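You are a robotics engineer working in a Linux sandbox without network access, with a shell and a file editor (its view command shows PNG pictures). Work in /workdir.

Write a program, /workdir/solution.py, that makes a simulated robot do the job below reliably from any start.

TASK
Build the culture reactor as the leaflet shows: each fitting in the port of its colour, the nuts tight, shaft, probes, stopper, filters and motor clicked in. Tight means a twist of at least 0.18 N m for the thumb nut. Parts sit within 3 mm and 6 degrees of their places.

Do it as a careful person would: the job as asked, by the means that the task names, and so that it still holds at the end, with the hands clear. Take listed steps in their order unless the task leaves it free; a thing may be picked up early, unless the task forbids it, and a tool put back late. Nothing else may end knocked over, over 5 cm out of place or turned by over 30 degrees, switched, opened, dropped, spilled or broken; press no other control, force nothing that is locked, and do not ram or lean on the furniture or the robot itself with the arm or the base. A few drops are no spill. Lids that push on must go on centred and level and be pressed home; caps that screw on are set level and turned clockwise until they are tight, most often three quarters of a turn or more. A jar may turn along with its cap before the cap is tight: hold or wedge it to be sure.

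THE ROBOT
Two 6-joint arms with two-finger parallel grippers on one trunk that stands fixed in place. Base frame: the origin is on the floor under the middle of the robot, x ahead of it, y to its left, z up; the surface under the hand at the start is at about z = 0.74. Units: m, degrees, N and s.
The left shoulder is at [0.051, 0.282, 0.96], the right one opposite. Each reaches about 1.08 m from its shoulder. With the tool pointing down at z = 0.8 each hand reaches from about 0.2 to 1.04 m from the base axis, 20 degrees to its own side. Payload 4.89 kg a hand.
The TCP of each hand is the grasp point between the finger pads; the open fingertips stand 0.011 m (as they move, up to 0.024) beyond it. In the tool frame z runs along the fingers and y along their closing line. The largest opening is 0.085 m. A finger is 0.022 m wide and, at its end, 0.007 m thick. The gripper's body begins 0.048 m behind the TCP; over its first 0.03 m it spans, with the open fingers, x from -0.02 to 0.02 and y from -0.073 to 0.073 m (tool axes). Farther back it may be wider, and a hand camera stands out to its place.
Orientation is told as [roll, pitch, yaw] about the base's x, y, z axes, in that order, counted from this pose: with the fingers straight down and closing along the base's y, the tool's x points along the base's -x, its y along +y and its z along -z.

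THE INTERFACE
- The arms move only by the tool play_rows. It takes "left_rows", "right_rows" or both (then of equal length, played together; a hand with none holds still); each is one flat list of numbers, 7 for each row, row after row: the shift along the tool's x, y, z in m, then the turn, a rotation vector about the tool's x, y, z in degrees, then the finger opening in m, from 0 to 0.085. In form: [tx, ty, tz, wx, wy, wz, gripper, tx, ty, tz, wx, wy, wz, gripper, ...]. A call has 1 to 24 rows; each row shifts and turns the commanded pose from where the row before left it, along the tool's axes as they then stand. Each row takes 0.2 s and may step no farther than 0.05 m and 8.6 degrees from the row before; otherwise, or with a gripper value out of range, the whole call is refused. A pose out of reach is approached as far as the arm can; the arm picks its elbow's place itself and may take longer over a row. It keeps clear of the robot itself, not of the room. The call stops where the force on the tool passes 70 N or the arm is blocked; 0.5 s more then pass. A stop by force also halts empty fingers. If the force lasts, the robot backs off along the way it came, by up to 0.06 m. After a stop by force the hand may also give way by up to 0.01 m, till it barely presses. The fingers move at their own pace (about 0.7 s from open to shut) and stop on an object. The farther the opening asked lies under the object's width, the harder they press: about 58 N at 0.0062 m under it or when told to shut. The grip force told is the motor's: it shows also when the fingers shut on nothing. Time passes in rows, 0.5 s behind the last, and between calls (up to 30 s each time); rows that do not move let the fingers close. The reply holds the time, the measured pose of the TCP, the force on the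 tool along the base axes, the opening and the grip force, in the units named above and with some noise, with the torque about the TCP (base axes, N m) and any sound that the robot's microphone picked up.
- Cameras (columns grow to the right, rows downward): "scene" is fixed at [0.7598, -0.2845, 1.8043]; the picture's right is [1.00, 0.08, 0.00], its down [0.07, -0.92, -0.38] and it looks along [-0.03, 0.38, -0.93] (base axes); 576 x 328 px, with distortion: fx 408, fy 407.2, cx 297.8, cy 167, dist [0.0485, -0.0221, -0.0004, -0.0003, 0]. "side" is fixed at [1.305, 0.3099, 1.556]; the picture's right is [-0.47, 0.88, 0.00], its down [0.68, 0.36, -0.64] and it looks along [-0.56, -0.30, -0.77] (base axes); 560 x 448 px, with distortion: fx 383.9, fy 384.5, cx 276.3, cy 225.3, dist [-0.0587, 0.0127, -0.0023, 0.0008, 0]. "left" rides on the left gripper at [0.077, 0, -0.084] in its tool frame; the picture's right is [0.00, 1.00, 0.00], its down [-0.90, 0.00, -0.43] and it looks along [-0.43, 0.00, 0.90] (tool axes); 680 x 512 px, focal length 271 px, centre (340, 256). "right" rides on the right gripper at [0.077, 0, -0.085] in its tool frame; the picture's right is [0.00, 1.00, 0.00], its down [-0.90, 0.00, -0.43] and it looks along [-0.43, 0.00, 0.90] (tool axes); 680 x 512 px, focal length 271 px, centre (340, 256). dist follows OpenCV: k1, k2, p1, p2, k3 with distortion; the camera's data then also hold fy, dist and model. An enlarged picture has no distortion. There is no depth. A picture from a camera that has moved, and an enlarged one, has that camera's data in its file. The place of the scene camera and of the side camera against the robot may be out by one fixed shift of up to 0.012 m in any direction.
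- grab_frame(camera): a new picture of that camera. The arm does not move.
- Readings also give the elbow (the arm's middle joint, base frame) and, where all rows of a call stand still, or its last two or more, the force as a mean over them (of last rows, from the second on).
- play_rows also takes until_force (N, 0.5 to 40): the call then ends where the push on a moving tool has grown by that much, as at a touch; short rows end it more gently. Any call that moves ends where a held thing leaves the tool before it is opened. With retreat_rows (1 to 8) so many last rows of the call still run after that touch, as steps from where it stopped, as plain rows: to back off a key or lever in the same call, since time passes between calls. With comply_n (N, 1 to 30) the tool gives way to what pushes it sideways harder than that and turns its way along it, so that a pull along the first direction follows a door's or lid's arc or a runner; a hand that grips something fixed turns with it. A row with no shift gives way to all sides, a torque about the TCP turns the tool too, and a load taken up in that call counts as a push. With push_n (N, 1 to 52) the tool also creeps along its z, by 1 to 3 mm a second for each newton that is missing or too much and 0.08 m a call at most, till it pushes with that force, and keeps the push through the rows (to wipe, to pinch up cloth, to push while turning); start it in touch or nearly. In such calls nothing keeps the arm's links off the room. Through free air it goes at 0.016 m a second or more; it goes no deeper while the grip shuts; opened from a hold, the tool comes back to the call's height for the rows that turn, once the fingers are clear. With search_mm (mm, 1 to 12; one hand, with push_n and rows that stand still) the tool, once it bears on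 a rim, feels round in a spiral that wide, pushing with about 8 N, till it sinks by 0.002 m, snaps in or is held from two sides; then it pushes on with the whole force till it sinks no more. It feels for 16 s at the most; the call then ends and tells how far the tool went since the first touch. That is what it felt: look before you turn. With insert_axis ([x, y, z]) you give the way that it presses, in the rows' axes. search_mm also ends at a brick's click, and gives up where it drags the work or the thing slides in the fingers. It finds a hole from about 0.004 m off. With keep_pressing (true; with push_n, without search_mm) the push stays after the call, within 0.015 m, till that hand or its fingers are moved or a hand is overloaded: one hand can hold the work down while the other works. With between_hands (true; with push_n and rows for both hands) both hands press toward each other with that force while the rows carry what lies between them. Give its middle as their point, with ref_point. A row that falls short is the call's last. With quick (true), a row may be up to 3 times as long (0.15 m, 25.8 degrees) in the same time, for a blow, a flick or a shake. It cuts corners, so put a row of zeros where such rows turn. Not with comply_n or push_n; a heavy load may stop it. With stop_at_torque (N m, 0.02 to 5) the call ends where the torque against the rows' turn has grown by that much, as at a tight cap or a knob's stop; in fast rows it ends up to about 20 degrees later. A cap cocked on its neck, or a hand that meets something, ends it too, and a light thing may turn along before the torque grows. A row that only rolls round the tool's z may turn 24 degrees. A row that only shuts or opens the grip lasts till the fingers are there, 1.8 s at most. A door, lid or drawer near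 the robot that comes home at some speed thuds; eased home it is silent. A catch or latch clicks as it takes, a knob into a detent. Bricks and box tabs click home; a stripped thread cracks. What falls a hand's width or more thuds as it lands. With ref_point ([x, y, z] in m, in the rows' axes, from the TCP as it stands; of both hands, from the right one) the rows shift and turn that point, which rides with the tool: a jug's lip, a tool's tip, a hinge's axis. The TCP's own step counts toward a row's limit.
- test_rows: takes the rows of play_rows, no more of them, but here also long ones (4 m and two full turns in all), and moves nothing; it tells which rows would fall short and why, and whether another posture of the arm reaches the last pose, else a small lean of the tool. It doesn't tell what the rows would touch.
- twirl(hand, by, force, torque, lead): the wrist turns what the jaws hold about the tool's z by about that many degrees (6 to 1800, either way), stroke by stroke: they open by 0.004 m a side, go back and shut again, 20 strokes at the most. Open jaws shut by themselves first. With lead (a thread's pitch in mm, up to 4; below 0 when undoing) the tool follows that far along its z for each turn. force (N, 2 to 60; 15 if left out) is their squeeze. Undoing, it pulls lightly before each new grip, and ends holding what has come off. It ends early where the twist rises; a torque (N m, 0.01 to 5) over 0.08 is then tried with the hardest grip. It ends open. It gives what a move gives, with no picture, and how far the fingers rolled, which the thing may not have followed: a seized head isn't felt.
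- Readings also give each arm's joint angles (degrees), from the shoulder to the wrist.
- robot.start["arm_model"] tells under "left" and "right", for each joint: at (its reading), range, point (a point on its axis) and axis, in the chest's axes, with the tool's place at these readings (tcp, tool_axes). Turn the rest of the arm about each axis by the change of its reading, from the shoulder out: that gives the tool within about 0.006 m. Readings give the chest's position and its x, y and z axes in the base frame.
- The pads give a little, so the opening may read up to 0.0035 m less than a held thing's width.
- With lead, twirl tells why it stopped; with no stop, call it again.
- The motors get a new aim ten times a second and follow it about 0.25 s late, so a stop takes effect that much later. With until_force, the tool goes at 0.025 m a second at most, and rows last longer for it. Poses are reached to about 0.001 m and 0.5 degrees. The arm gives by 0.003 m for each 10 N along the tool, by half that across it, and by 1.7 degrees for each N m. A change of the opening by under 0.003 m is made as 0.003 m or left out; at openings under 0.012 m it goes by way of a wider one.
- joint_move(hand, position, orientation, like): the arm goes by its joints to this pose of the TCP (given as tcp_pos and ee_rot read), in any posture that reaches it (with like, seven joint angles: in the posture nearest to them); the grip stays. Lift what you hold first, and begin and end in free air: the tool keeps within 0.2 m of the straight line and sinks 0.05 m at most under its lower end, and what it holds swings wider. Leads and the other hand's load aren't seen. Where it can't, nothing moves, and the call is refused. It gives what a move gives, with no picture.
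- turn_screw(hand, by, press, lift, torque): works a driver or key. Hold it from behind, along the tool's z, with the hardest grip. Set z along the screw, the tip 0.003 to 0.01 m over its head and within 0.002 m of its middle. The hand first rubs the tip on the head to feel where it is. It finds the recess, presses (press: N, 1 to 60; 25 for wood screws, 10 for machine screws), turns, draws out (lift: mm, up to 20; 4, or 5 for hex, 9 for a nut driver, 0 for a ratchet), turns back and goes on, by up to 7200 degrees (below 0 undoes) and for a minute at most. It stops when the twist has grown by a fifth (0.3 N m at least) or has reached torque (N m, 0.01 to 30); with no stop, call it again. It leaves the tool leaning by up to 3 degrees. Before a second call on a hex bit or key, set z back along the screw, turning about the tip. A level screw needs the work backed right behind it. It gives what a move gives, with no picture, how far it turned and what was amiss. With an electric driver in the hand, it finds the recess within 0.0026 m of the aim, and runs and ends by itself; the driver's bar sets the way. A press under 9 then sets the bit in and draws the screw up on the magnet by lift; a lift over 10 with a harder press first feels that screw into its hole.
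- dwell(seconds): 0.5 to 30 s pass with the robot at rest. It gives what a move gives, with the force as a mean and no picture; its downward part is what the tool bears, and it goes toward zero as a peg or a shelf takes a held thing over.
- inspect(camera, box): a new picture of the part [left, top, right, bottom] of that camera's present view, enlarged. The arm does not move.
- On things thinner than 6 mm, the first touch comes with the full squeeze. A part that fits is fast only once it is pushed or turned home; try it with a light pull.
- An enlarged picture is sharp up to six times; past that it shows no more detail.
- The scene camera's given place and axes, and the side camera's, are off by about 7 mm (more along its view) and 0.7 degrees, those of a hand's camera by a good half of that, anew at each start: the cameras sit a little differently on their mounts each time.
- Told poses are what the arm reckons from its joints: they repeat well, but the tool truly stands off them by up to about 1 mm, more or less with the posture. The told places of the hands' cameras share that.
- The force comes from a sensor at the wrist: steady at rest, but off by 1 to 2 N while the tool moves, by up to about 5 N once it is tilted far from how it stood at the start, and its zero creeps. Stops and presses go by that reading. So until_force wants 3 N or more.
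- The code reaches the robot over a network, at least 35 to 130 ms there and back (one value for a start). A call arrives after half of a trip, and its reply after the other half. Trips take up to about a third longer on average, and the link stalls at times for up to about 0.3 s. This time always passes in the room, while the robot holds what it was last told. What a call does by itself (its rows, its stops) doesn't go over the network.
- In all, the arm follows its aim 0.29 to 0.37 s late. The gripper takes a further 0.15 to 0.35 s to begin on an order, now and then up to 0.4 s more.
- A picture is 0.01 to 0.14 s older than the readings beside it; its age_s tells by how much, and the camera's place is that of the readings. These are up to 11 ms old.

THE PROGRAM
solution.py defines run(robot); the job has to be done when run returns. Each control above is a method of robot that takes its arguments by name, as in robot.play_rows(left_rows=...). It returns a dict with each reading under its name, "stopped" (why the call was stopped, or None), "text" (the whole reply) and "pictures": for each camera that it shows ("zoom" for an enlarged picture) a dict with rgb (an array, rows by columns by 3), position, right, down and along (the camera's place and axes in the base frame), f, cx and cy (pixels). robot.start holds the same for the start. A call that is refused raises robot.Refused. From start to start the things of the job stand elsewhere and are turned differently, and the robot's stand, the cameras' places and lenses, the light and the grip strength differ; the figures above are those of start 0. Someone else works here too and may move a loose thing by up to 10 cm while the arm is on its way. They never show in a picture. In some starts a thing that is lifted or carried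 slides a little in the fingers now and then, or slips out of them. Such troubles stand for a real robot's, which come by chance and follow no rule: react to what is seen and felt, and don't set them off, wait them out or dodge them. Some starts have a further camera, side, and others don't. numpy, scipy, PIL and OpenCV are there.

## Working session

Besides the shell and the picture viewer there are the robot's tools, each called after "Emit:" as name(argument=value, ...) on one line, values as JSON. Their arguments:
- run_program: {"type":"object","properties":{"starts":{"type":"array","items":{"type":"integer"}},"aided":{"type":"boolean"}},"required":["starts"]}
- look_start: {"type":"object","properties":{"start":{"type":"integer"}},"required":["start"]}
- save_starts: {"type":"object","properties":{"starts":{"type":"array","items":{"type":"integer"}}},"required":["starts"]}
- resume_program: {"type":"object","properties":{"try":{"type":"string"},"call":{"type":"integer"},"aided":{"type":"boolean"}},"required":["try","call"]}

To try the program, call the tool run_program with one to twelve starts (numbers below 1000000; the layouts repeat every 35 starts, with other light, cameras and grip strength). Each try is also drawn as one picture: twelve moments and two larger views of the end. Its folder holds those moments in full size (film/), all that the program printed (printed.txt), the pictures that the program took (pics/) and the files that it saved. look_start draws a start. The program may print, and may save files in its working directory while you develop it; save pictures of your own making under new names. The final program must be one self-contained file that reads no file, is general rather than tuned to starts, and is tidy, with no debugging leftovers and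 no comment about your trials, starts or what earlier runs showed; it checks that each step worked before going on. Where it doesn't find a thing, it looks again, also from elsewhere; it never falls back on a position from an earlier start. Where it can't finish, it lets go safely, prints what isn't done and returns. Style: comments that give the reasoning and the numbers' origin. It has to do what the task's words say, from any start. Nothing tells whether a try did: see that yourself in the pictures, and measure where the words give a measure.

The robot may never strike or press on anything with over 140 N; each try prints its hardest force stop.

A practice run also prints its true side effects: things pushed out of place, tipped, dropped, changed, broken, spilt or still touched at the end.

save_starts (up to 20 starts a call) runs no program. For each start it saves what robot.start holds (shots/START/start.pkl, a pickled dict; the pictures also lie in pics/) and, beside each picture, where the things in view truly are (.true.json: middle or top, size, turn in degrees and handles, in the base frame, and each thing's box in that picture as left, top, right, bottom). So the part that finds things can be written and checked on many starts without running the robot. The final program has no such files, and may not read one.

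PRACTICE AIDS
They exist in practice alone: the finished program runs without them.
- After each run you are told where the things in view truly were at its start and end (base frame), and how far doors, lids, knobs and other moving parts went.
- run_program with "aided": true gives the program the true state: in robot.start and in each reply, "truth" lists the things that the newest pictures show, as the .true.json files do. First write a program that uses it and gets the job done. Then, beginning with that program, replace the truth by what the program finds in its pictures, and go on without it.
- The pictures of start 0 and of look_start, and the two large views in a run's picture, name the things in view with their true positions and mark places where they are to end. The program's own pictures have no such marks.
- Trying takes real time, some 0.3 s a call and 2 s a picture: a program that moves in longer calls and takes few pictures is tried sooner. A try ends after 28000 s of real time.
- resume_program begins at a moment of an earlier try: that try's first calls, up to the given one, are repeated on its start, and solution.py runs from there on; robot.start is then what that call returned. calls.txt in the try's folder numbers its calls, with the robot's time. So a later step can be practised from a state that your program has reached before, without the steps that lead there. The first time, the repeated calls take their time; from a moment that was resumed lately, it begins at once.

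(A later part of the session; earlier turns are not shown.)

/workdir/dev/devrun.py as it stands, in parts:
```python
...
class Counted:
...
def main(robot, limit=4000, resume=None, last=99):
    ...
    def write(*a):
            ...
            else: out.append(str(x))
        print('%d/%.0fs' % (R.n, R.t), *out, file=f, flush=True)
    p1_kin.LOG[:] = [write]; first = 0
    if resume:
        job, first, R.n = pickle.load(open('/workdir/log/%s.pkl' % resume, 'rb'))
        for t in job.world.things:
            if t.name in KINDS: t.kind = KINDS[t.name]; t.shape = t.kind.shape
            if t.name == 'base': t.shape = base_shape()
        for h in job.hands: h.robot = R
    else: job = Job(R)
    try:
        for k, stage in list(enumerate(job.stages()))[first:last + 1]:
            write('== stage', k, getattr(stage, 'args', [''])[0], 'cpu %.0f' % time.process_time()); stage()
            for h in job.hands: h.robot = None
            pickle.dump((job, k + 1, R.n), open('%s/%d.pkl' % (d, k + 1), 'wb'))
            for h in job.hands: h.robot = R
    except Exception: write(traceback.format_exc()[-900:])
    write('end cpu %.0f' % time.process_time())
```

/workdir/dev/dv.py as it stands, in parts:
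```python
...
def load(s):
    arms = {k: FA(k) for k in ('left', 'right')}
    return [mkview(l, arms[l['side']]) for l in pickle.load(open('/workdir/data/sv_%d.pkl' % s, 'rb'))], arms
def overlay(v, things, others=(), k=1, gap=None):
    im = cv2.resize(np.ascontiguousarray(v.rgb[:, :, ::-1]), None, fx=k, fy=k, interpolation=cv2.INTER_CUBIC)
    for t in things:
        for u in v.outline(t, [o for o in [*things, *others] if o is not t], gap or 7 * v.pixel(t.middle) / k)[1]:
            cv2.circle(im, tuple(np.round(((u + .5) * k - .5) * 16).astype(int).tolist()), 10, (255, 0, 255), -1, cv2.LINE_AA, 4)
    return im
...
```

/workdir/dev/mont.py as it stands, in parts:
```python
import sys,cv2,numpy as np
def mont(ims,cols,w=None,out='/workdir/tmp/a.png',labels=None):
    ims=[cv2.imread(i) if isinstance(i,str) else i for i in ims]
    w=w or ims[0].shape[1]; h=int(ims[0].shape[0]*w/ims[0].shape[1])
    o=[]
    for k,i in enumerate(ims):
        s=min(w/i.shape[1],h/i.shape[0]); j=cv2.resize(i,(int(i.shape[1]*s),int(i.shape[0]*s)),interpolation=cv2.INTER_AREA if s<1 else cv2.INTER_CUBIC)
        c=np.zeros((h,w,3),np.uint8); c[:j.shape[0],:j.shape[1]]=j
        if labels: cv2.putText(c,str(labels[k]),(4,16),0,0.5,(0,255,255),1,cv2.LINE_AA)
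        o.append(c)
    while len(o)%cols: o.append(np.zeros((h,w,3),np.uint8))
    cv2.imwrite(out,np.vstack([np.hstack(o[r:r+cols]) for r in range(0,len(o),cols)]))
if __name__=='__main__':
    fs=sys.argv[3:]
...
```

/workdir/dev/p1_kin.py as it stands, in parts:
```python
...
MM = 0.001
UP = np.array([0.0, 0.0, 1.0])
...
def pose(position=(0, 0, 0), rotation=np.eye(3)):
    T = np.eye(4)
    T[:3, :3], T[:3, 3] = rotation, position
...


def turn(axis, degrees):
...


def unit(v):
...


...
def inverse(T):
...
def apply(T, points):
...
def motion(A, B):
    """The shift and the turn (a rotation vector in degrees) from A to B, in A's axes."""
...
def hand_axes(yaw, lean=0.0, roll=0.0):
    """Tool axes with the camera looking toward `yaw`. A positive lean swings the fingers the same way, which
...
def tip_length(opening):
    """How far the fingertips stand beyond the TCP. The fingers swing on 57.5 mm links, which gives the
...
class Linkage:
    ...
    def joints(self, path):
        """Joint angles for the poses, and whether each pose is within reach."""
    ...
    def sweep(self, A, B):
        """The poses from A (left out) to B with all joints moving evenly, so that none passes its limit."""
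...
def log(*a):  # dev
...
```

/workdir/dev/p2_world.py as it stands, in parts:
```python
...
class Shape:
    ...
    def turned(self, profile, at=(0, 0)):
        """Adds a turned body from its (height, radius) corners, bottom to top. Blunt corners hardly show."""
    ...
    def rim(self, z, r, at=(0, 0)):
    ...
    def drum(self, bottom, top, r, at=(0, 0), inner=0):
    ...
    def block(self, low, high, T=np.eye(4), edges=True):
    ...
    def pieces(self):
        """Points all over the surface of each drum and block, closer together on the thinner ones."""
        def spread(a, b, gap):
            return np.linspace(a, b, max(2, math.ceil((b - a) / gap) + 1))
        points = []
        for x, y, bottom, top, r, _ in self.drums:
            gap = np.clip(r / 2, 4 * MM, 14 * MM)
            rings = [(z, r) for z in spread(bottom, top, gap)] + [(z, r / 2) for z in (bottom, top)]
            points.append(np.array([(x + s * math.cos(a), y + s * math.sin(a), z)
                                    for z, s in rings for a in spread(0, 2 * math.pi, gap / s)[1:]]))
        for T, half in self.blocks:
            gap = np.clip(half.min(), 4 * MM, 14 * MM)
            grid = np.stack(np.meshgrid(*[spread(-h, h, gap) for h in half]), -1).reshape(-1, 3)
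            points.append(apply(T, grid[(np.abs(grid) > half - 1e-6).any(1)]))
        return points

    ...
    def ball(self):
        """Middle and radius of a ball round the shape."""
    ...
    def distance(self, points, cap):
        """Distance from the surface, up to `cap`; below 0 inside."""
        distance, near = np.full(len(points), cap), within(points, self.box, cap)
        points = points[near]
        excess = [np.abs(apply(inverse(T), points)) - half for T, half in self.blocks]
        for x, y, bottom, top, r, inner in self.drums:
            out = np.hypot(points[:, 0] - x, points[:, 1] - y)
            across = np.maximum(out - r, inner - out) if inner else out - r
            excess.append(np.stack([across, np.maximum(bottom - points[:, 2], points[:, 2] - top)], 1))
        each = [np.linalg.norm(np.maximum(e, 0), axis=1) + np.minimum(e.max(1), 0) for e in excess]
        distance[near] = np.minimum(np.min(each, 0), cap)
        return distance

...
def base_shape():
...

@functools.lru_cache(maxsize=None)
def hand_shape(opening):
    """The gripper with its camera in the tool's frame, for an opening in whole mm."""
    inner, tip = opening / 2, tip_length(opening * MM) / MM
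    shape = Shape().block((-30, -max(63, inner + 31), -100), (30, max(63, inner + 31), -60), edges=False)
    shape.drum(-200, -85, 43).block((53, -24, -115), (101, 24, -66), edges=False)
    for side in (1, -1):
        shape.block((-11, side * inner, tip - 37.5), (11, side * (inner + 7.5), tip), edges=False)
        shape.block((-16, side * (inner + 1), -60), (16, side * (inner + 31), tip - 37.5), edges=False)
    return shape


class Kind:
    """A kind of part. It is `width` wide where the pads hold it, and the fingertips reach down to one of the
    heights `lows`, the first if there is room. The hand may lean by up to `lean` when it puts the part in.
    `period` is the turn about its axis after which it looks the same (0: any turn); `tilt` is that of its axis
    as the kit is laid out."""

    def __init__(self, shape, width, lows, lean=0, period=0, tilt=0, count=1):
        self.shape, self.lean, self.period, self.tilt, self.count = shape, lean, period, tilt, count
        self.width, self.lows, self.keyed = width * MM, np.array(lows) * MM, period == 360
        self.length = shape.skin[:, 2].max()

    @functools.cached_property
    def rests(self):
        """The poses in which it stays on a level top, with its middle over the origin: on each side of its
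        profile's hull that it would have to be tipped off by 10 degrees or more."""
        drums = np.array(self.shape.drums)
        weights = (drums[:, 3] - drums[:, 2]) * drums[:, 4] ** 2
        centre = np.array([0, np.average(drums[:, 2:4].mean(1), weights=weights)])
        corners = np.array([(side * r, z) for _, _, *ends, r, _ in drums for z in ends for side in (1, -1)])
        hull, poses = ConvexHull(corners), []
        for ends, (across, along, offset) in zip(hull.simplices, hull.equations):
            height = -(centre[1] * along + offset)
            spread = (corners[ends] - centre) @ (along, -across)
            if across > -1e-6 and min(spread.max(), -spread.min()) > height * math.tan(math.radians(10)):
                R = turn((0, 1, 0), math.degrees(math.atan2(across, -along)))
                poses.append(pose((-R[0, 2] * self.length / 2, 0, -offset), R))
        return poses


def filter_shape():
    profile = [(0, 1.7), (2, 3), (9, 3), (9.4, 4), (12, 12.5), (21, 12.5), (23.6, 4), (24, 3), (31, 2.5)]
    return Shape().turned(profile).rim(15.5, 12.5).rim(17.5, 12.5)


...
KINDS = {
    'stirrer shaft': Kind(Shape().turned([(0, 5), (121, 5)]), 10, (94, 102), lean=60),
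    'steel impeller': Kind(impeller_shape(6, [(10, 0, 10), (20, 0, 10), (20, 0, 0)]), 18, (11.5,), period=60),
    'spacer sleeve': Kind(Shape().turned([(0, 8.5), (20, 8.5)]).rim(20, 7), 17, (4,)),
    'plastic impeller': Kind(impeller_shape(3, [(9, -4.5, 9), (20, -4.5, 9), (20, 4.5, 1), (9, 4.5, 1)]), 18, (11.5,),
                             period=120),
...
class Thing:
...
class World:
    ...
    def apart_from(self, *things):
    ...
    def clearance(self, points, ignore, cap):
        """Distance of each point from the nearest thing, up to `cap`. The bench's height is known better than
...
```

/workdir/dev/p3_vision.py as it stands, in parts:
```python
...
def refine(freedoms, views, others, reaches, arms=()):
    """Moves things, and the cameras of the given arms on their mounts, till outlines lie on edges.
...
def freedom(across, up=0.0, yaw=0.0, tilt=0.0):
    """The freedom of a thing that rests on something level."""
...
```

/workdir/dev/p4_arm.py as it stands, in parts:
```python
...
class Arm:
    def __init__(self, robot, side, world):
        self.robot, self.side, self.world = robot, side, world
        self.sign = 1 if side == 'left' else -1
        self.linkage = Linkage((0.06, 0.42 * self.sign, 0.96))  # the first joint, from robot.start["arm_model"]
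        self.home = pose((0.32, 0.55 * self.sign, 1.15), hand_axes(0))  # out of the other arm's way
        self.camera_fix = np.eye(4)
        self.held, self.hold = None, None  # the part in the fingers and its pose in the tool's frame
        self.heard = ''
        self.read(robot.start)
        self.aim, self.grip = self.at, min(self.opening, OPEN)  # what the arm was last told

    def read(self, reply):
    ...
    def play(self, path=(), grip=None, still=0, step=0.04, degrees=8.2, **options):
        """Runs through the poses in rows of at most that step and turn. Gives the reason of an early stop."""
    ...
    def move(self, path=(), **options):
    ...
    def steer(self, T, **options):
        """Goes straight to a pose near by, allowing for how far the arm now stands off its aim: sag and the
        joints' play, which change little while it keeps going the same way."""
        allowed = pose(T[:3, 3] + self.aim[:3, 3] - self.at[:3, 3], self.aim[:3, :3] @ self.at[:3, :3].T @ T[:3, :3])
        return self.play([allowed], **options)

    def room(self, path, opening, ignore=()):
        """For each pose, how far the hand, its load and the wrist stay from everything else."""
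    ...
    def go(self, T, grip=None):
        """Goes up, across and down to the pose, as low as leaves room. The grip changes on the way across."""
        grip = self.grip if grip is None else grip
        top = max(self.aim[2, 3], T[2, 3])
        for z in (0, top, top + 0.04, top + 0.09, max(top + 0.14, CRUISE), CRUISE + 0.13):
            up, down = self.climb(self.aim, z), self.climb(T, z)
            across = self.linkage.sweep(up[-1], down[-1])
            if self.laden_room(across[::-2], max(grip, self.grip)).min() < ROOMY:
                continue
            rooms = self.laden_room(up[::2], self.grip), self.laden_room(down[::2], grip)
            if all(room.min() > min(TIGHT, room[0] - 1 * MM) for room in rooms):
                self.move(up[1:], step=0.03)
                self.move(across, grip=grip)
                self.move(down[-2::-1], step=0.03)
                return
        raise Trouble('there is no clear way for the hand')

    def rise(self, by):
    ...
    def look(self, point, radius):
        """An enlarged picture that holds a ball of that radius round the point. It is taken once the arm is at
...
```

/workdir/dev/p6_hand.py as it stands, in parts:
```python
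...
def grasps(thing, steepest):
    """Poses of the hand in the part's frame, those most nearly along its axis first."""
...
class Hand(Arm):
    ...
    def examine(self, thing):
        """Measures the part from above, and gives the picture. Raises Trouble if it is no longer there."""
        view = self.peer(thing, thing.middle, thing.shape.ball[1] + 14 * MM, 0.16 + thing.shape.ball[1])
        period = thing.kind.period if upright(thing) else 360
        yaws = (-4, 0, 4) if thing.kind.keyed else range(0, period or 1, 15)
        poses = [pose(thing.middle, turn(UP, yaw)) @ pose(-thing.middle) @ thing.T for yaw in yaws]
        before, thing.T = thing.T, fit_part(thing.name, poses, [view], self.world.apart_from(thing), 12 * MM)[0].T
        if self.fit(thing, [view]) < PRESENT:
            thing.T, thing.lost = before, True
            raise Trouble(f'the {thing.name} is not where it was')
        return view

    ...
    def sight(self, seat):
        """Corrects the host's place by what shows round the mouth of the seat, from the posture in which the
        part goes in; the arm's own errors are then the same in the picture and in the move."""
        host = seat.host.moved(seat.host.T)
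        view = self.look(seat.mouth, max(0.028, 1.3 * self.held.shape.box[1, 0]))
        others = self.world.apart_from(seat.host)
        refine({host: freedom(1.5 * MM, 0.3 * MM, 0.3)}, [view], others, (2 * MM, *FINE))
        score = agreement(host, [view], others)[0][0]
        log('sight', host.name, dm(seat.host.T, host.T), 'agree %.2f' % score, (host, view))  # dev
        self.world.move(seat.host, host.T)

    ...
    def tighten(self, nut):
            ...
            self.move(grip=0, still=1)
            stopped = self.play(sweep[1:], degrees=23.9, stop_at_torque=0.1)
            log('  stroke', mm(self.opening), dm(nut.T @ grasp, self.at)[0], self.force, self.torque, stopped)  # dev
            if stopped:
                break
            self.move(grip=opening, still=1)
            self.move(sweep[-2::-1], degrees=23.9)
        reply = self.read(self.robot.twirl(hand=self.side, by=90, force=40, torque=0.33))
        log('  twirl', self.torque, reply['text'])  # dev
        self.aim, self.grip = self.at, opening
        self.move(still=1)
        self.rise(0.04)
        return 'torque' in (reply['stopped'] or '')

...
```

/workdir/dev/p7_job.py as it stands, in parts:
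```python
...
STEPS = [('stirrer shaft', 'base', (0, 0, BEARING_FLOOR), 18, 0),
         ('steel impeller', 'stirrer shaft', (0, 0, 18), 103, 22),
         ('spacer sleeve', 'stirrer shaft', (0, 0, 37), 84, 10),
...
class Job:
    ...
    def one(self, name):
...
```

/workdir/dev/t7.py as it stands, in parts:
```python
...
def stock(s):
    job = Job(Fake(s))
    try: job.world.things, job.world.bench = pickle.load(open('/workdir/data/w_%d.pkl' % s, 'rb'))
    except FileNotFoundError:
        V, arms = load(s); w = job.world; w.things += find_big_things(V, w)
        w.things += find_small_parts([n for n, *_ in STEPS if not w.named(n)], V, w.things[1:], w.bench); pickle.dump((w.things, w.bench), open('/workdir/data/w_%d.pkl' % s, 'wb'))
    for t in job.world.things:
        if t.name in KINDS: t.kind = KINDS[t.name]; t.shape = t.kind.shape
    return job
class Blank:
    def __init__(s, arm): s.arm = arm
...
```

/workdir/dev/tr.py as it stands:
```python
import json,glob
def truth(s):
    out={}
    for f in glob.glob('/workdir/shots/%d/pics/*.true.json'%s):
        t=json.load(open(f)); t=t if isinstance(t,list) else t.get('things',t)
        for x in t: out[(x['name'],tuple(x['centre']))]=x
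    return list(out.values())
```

```bash
cd /workdir; cat > solution.py <<'E'
import sys; sys.path.insert(0, '/workdir/dev')
import faulthandler; faulthandler.dump_traceback_later(600, exit=True)
from p7_job import *
from dv import overlay
def run(robot):
    job = Job(robot); L, R = job.hands
    for h in job.hands: h.rise(1.2 - h.aim[2, 3])
    target = np.array([0.62, 0.12, 1.15])
    # right camera looks along +y at the left hand
    axes = hand_axes(90, 90)
    T = pose(target + (0, -0.42, 0.09) - axes @ CAMERA[:3, 3], axes)
    print(R.linkage.joints(T))
    if not R.linkage.joints(T)[1][0]:
        axes = hand_axes(90, 55); T = pose(target + (0, -0.42, 0.09) - axes @ CAMERA[:3, 3], axes); print(R.linkage.joints(T))
    R.move(R.linkage.sweep(R.aim, T))
    for k, (yaw, grip) in enumerate(((0, .035), (90, .035), (-90, 0.0))):
        L.move(L.linkage.sweep(L.aim, pose(target, hand_axes(yaw))), grip=grip); L.move(still=3)
        v = R.look(target + 0.1 * UP, 0.15)
        sh = hand_shape(round(L.opening / MM)); s2 = Shape()
        for Tb, half in sh.blocks: s2.block(-half / MM, half / MM, Tb)
        s2.turned([(-200, 43), (-85, 43)])
        cv2.imwrite('/workdir/tmp/h%d.png' % k, overlay(v, [Thing('h', s2, L.at)], k=1, gap=3 * MM))
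        import pickle; v.arm = None; pickle.dump((v.told, v.f, v.centre, v.rgb, L.at), open('/workdir/tmp/h%d.pkl' % k, 'wb'))
E
```

```text
(no output)
```

Emit:
run_program(starts=[26])

```text
start 26: the program ran to its end; ended at 27 s after 15 calls; force stops 0; side effects: none; picture: runs/015_start26/film.png
truly, at the start (base frame, m): reactor base middle [0.876, 0.104, 0.806], turned -38.0 degrees; steel impeller middle [0.649, 0.251, 0.75], turned -67.0 degrees; spacer sleeve middle [0.514, 0.029, 0.75], turned 106.0 degrees; plastic impeller middle [0.699, 0.116, 0.75], turned -26.0 degrees; drive coupling middle [0.728, -0.158, 0.749], turned -143.0 degrees; head plate middle [1.017, 0.301, 0.752], turned -179.0 degrees; air pipe middle [0.823, -0.109, 0.804], turned -132.0 degrees; vent condenser middle [0.818, -0.042, 0.787], turned -132.0 degrees; stirrer shaft middle [0.792, -0.143, 0.804], turned -132.0 degrees; thumb nut middle [0.763, 0.382, 0.749], turned -77.0 degrees; thumb nut middle [0.733, 0.268, 0.749], turned -38.0 degrees; thumb nut middle [0.71, 0.336, 0.749], turned 169.0 degrees; acidity probe middle [0.787, -0.077, 0.799], turned -132.0 degrees; oxygen probe middle [0.853, -0.074, 0.799], turned -132.0 degrees; temperature probe middle [0.756, -0.111, 0.794], turned -132.0 degrees; blanking stopper middle [0.756, 0.213, 0.749], turned -167.0 degrees
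truly, at the end (base frame, m): reactor base middle [0.876, 0.104, 0.806], turned -38.0 degrees; steel impeller middle [0.649, 0.251, 0.75], turned -67.0 degrees; spacer sleeve middle [0.514, 0.029, 0.75], turned 106.0 degrees; plastic impeller middle [0.699, 0.116, 0.75], turned -26.0 degrees; drive coupling middle [0.728, -0.158, 0.749], turned -143.0 degrees; head plate middle [1.017, 0.301, 0.752], turned -179.0 degrees; air pipe middle [0.823, -0.109, 0.804], turned -132.0 degrees; vent condenser middle [0.818, -0.042, 0.787], turned -132.0 degrees; stirrer shaft middle [0.792, -0.143, 0.804], turned -132.0 degrees; thumb nut middle [0.763, 0.382, 0.749], turned -77.0 degrees; thumb nut middle [0.733, 0.268, 0.749], turned -38.0 degrees; thumb nut middle [0.71, 0.336, 0.749], turned 169.0 degrees; acidity probe middle [0.787, -0.077, 0.799], turned -132.0 degrees; oxygen probe middle [0.853, -0.074, 0.799], turned -132.0 degrees; temperature probe middle [0.756, -0.111, 0.794], turned -132.0 degrees; blanking stopper middle [0.756, 0.213, 0.749], turned -167.0 degrees
(array([[-0.30881801,  0.38108821,  1.02961361, -0.16009451,  1.26197832,
         3.14159265]]), array([False]))
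(array([[-0.17920214,  0.1362089 ,  1.33927638,  1.22621985,  0.93742095,
         1.87670051]]), array([ True]))
```

```bash
cd /workdir; python dev/mont.py 3 680 tmp/h0.png tmp/h1.png tmp/h2.png
```

```text
(no output)
```

View /workdir/tmp/a.png

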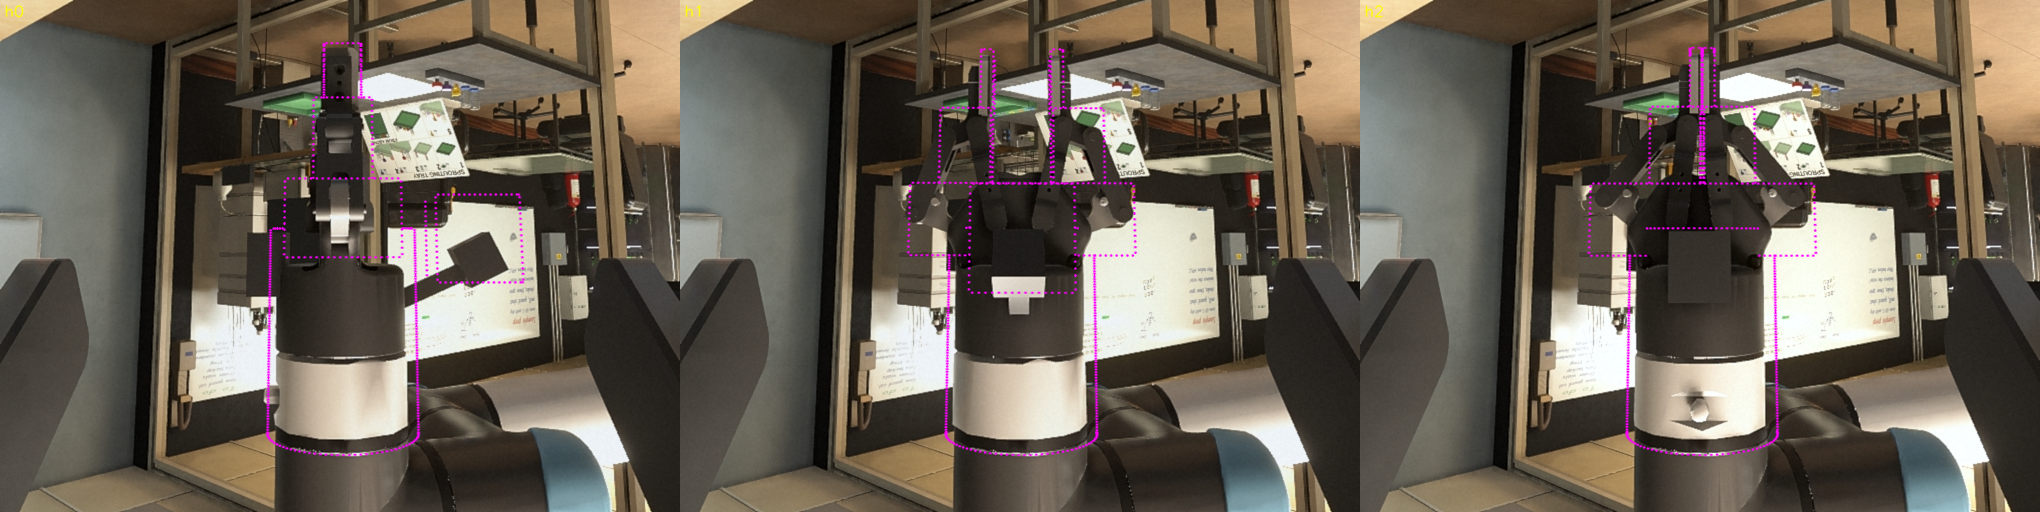

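```bash
cd /workdir; cat > /tmp/a.py <<'E'
import sys; sys.path.insert(0,'/workdir/dev')
from p1_kin import *
import pickle
out=[]
for k,(ax) in enumerate((0,1,1)):
    told,f,c,rgb,at=pickle.load(open('/workdir/tmp/h%d.pkl'%k,'rb'))
    s=4; a=np.arange(-70*s,(105 if k==0 else 70)*s)/s; z=np.arange(-135*s,30*s)/s
    A,Z=np.meshgrid(a,z); P=np.zeros(A.shape+(3,)); P[...,ax]=A*MM; P[...,2]=Z*MM
    q=apply(inverse(told)@at,P); uv=(q[...,:2]/q[...,2:]*f+c).astype(np.float32)
    im=cv2.remap((255*(rgb[:,:,::-1]/255.)**.6).astype(np.uint8),uv,None,cv2.INTER_CUBIC)
    for x in range(-70,105,10):
        u=int((x-a[0])*s); im[::3,u:u+1]=(0,255,255)
        if x%20==0: cv2.putText(im,str(x),(u,12),0,.4,(0,255,0))
    for x in range(-130,30,10):
        u=int((x-z[0])*s); im[u:u+1,::3]=(0,255,255); cv2.putText(im,str(x),(0,u),0,.4,(0,255,0))
    out.append(im)
cv2.imwrite('/workdir/tmp/a.png',np.hstack(out))
E
python /tmp/a.py
```

```text
(no output)
```

View /workdir/tmp/a.png

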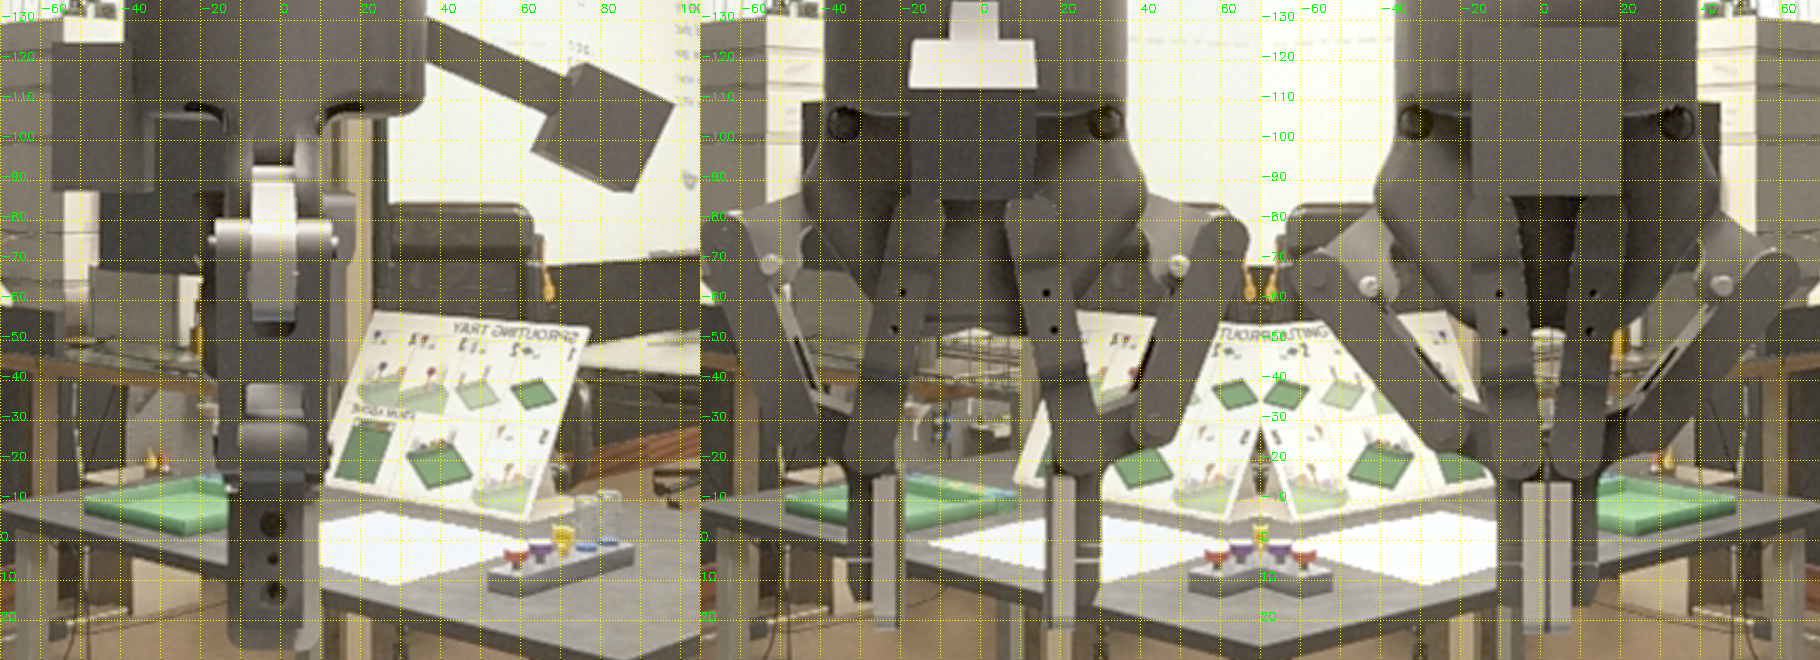

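```bash
cd /workdir/dev; python - <<'E'
import re
def sub(f,a,b):
    s=open(f).read(); assert s.count(a)==1,(f,a,s.count(a)); open(f,'w').write(s.replace(a,b))
s=open('p2_world.py').read()
i=s.index('@functools.lru_cache(maxsize=None)\ndef hand_shape'); j=s.index('class Kind:')
s=s[:i]+'''@functools.lru_cache(maxsize=None)
def hand_shape(opening):
    """The gripper in the tool's frame, for an opening in whole mm; measured with the other hand's camera."""
    inner, tip = opening / 2, tip_length(opening * MM) / MM
    wide, shape = max(66, inner + 31), Shape().drum(-200, -100, 41)
    box = functools.partial(shape.block, edges=False)
    box((-20, -wide, -88), (20, wide, -62))        # knuckles
    box((-30, -41, -105), (30, 41, -56))           # housing
    box((-20, -25, -62), (20, 25, -48))            # palm
    box((-57, -17, -125), (-35, 17, -84))          # socket for the lead
    box((58, -16, -121), (100, 16, -79))           # camera
    box((35, -7, -131), (65, 7, -103))             # its stalk
    for side in (1, -1):
        box((-11, side * inner, tip - 37.5), (11, side * (inner + 7.5), tip))
        box((-18, side * (inner + 1), -62), (18, side * (inner + 16), tip - 39))
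        back = np.array([(0, inner + 13, tip - 6), (0, inner + 30, tip - 48), (0, wide, -62)]) * (1, side, 1)
        for a, b, half in zip(back, back[1:], (12, 15)):  # the finger's slanting back and the link behind it
            along = unit(a - b)
            axes = np.stack([(1, 0, 0), np.cross(along, (1, 0, 0)), along], 1)
            box((-half, 0, 0), (half, -12 * side, np.linalg.norm(a - b)), pose(b * MM, axes))
    return shape


'''+s[j:]
open('p2_world.py','w').write(s)
sub('p2_world.py',"Kind(Shape().turned([(0, 5), (121, 5)]), 10,","Kind(shaft_shape(), 10,")
sub('p2_world.py',"def filter_shape():","""def shaft_shape():
    return Shape().turned([(0, 3.6), (1.5, 5), (119.5, 5), (121, 3.6)]).rim(119.5, 5)


def filter_shape():""")
sub('p4_arm.py','''        """Goes straight to a pose near by, allowing for how far the arm now stands off its aim: sag and the
        joints' play, which change little while it keeps going the same way."""
        allowed = pose(T[:3, 3] + self.aim[:3, 3] - self.at[:3, 3], self.aim[:3, :3] @ self.at[:3, :3].T @ T[:3, :3])
        return self.play([allowed], **options)
''','''        """Goes straight to a pose near by, allowing for how far the arm stands off its aim. Part of that is
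        the joints' play, which comes out differently each time, so it is averaged over the last moves."""
        self.sag = (self.sag + motion(self.at, self.aim)) / 2
        return self.play([T @ pose(self.sag[:3], turn(self.sag[3:], np.linalg.norm(self.sag[3:])))], **options)
''')
sub('p4_arm.py',"        self.heard = ''\n","        self.heard, self.sag = '', np.zeros(6)\n")
sub('p4_arm.py',"                self.move(down[-2::-1], step=0.03)\n","                self.move(down[-2::-1], step=0.03)\n                self.sag = np.zeros(6)\n")
sub('p6_hand.py',"0.16 + thing.shape.ball[1])","0.16 + thing.shape.ball[1],\n                         slant=30 if thing.carrier else 10)  # end-on, a rod looks much like its hole")
sub('p6_hand.py',"self.world.apart_from(thing), 12 * MM)[0].T","self.world.apart_from(thing), (4 if thing.carrier else 12) * MM)[0].T")
sub('p6_hand.py',"refine({host: freedom(1.5 * MM, 0.3 * MM, 0.3)}","refine({host: freedom(1.5 * MM, yaw=0.3)}")
sub('p6_hand.py',"log('  twirl', self.torque, reply['text'])","log('  twirl', self.torque, reply['stopped'])")
sub('p7_job.py',"103, 22)","103, 26)"); sub('p7_job.py',"84, 10)","84, 14)")
sub('devrun.py',"for h in job.hands: h.robot = R\n    else","for h in job.hands: h.robot = R; h.sag = np.zeros(6)\n    else")
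E
cat > /tmp/a.py <<'E'
import sys; sys.path.insert(0,'/workdir/dev')
from p2_world import *
for o in (0,35,85):
    sh=hand_shape(o); print(o,len(sh.skin))
out=[]
for o in (0,35,85):
    a=np.arange(-80,80,.25); z=np.arange(-135,30,.25); A,Z=np.meshgrid(a,z); P=np.stack([0*A,A,Z],-1).reshape(-1,3)*MM
    out.append((hand_shape(o).distance(P,.01).reshape(A.shape)<0)*255)
cv2.imwrite('/workdir/tmp/a.png',cv2.resize(np.hstack(out).astype(np.uint8),None,fx=.5,fy=.5))
E
python /tmp/a.py; time python t7.py 9 1 4 13 22 26
```

```text
0 1981
35 1925
85 1825
9 left cpu 47 rows 201 TROUBLE there is no way to bring the steel impeller to its place
1 left cpu 6 rows 139 draw [-110.0, 90.0, 0.0] ['motor', 'thumb nut'] | relocate motor left [980.9, 480.7] lean 90 | relocate thumb nut left [510.0, 115.0] lean 0 | TROUBLE the base cannot be gripped
4 left cpu 4 rows 72 draw [-80.0, 70.0, 0.0] ['thumb nut'] | relocate thumb nut left [780.0, 295.0] lean 0 | TROUBLE the base cannot be gripped
13 left cpu 56 rows 193 TROUBLE there is no way to bring the steel impeller to its place
22 right cpu 80 rows 197 TROUBLE there is no way to bring the steel impeller to its place
26 left cpu 4 rows 98 draw [-50.0, 90.0, 0.0] ['blanking stopper'] | relocate blanking stopper left [586.7, 142.0] lean 90 | TROUBLE the base cannot be gripped
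real	1m55.353s
user	3m17.586s
sys	0m1.063s
```

View /workdir/tmp/a.png

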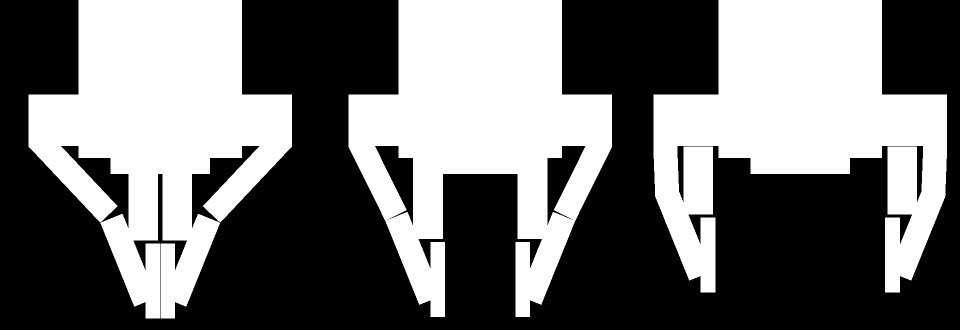

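```bash
cd /workdir/dev; cat > /tmp/a.py <<'E'
import sys; sys.path.insert(0,'/workdir/dev')
from t7 import *
job=stock(9); h=job.hands[0]; w=job.world; base=job.one('base')
def pieces(T,o,ign):
    sh=hand_shape(o); return [round(float(w.clearance(apply(T,p),ign,.02).min())*1e3,1) for p in sh.pieces]
sh=job.one('stirrer shaft'); sh.T=base.T@pose((0,0,.027))
t=job.one('steel impeller'); g=next(grasps(t,0))
for yaw in (0,30,60):
    T=sh.T@pose((0,0,.044),turn(UP,yaw))@g; print(T[2,3],h.room(T[None],.025,[t]),pieces(T,25,[t]))
g=pose((.0524,0,.11),hand_axes(90))
for yaw in (0,30,60):
    T=base.T@pose(rotation=turn(UP,yaw))@g; print(h.room(T[None],.022,[]),pieces(T,22,[]))
E
python /tmp/a.py
```

```text
0.8469052262429128 [-0.00582268] [20.0, 20.0, 15.1, 6.9, 20.0, 20.0, 20.0, 7.5, 9.0, 9.4, 20.0, 7.5, 9.0, 9.4, 20.0]
0.8469052262429128 [-0.00596955] [20.0, 20.0, 15.1, 6.9, 20.0, 20.0, 20.0, 7.5, 9.0, 9.4, 20.0, 7.5, 9.0, 9.4, 20.0]
0.8469052262429128 [-0.00584203] [20.0, 20.0, 15.1, 6.9, 20.0, 20.0, 20.0, 7.5, 9.0, 9.4, 20.0, 7.5, 9.0, 9.4, 20.0]
[-0.00552155] [20.0, 20.0, 20.0, 20.0, 20.0, 20.0, 20.0, 6.0, 15.4, 6.4, 0.1, 7.4, 17.0, 9.3, 20.0]
[-0.0055426] [20.0, 20.0, 20.0, 20.0, 20.0, 20.0, 20.0, 6.0, 15.4, 6.4, 0.1, 7.4, 17.0, 9.3, 20.0]
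[-0.00560572] [20.0, 20.0, 20.0, 20.0, 20.0, 20.0, 20.0, 6.0, 15.4, 6.4, 0.1, 7.4, 16.0, 9.3, 20.0]
```

```bash
cd /workdir/dev; cat > sub.py <<'E'
def sub(f,a,b):
    f='/workdir/dev/'+f; s=open(f).read(); assert s.count(a)==1,(f,a,s.count(a)); open(f,'w').write(s.replace(a,b))
E
python - <<'E'
from sub import sub
sub('p2_world.py',"""        for x, y, bottom, top, r, _ in self.drums:
            gap""","""        for x, y, bottom, top, r, inner in self.drums:
            gap""")
sub('p2_world.py',"[(z, r / 2) for z in (bottom, top)]","[(z, inner or r / 2) for z in (bottom, top)]")
sub('t7.py',"        if t.name in KINDS: t.kind = KINDS[t.name]; t.shape = t.kind.shape\n","        if t.name in KINDS: t.kind = KINDS[t.name]; t.shape = t.kind.shape\n        if t.name == 'base': t.shape = base_shape()\n")
E
(OMP_NUM_THREADS=1 OPENBLAS_NUM_THREADS=1 python t7.py 9 1 4 & OMP_NUM_THREADS=1 OPENBLAS_NUM_THREADS=1 python t7.py 13 22 26; wait)
```

```text
9 left cpu 24 rows 2853 relocate steel impeller left [525.0, 235.0] lean 12 | head plate lean 38 | relocate blanking stopper left [767.0, 230.9] lean 90 | blanking stopper lean 52 | relocate filter left [761.9, 230.0] lean 90 | filter lean 30 | relocate motor left [750.0, 250.0] lean 60
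1 left cpu 19 rows 2854 draw [-110.0, 90.0, 0.0] ['motor', 'thumb nut'] | relocate motor left [980.9, 480.7] lean 90 | relocate thumb nut left [510.0, 115.0] lean 0 | stirrer shaft lean 12 | head plate lean 38 | blanking stopper lean 45 | oxygen probe lean 12 | air pipe lean 12 | filter lean 30 | relocate filter left [932.7, 294.7] lean 90 | filter lean 38 | relocate motor left [930.0, 340.0] lean 60
4 left cpu 22 rows 3187 draw [-80.0, 70.0, 0.0] ['thumb nut'] | relocate thumb nut left [780.0, 295.0] lean 0 | stirrer shaft lean 12 | relocate plastic impeller right [585.0, 175.0] lean 22 | relocate head plate left [945.0, 415.0] lean 45 | relocate thumb nut left [660.0, 250.0] lean 12 | relocate drive coupling right [675.0, 265.0] lean 12 | blanking stopper lean 30 | oxygen probe lean 12 | air pipe lean 12 | filter lean 30 | filter lean 38 | relocate motor left [930.0, 340.0] lean 60
13 left cpu 25 rows 2870 head plate lean 38 | relocate thumb nut left [660.0, 265.0] lean 12 | relocate blanking stopper left [651.5, 279.7] lean 90 | blanking stopper lean 52 | filter lean 30 | filter lean 30 | relocate motor left [915.8, 349.0] lean 105 | relocate motor left [930.0, 310.0] lean 60
22 right cpu 30 rows 3004 relocate plastic impeller right [660.0, -305.0] lean 22 | relocate head plate right [630.0, -380.0] lean 22 | relocate thumb nut left [675.0, -290.0] lean 22 | blanking stopper lean 52 | filter lean 38 | relocate filter right [762.3, 130.3] lean 105 | filter lean 60 | relocate motor right [624.2, 165.9] lean 90 | relocate motor right [645.0, 130.0] lean 60
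26 left cpu 20 rows 2913 draw [-50.0, 90.0, 0.0] ['blanking stopper'] | relocate blanking stopper left [586.7, 142.0] lean 90 | stirrer shaft lean 12 | head plate lean 12 | relocate thumb nut left [660.0, 295.0] lean 12 | blanking stopper lean 45 | oxygen probe lean 22 | acidity probe lean 12 | vent condenser lean 12 | air pipe lean 12 | filter lean 30 | filter lean 45 | relocate motor left [930.0, 400.0] lean 60
```

```bash
cd /workdir; cat > solution.py <<'E'
import sys; sys.path.insert(0, '/workdir/dev')
import devrun
def run(robot): devrun.main(robot, 3000, resume='013_start26/8' if robot.start['t'] > 1 else None)
E
```

```text
(no output)
```

Emit:
resume_program(try="013_start26", call=265, aided=true)

```text
start 26: the program ran to its end; ended at 909 s after 253 calls; force stops 0; side effects: bio acid is still touched; picture: runs/016_start26/film.png
truly, at the start (base frame, m): reactor base middle [0.876, 0.104, 0.806], turned -38.0 degrees; steel impeller middle [0.649, 0.251, 0.75], turned -67.0 degrees; spacer sleeve middle [0.514, 0.029, 0.75], turned 106.0 degrees; plastic impeller middle [0.699, 0.116, 0.75], turned -26.0 degrees; drive coupling middle [0.728, -0.158, 0.749], turned -143.0 degrees; head plate middle [1.017, 0.301, 0.752], turned -179.0 degrees; air pipe middle [0.823, -0.109, 0.804], turned -132.0 degrees; vent condenser middle [0.818, -0.042, 0.787], turned -132.0 degrees; stirrer shaft middle [0.792, -0.143, 0.804], turned -132.0 degrees; thumb nut middle [0.763, 0.382, 0.749], turned -77.0 degrees; thumb nut middle [0.733, 0.268, 0.749], turned -38.0 degrees; thumb nut middle [0.71, 0.336, 0.749], turned 169.0 degrees; acidity probe middle [0.787, -0.077, 0.799], turned -132.0 degrees; oxygen probe middle [0.853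, -0.074, 0.799], turned -132.0 degrees; temperature probe middle [0.756, -0.111, 0.794], turned -132.0 degrees; blanking stopper middle [0.756, 0.213, 0.749], turned -167.0 degrees
truly, at the end (base frame, m): reactor base middle [0.825, 0.193, 0.806], turned -40.0 degrees; steel impeller middle [0.825, 0.193, 0.795], turned -64.0 degrees; spacer sleeve middle [0.824, 0.193, 0.814], turned 111.0 degrees; drive coupling middle [0.825, 0.193, 0.883], turned -115.0 degrees; head plate middle [0.833, 0.203, 0.862], turned -40.0 degrees; air pipe middle [0.823, -0.109, 0.804], turned -132.0 degrees; vent condenser middle [0.818, -0.042, 0.787], turned -132.0 degrees; stirrer shaft middle [0.825, 0.193, 0.828], turned -100.0 degrees; thumb nut middle [0.844, 0.122, 0.865], turned -112.0 degrees; thumb nut middle [0.751, 0.2, 0.865], turned -59.0 degrees; thumb nut middle [0.872, 0.25, 0.865], turned 126.0 degrees; acidity probe middle [0.787, -0.077, 0.848], turned -132.0 degrees; oxygen probe middle [0.859, 0.206, 0.848], turned -61.0 degrees; temperature probe middle [0.831, 0.229, 0.853], turned -110.0 degrees; blanking stopper middle [0.819, 0.158, 0.866], turned -109.0 degrees; air filter middle [0.621, -0.066, 0.752], turned 113.0 degrees
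```

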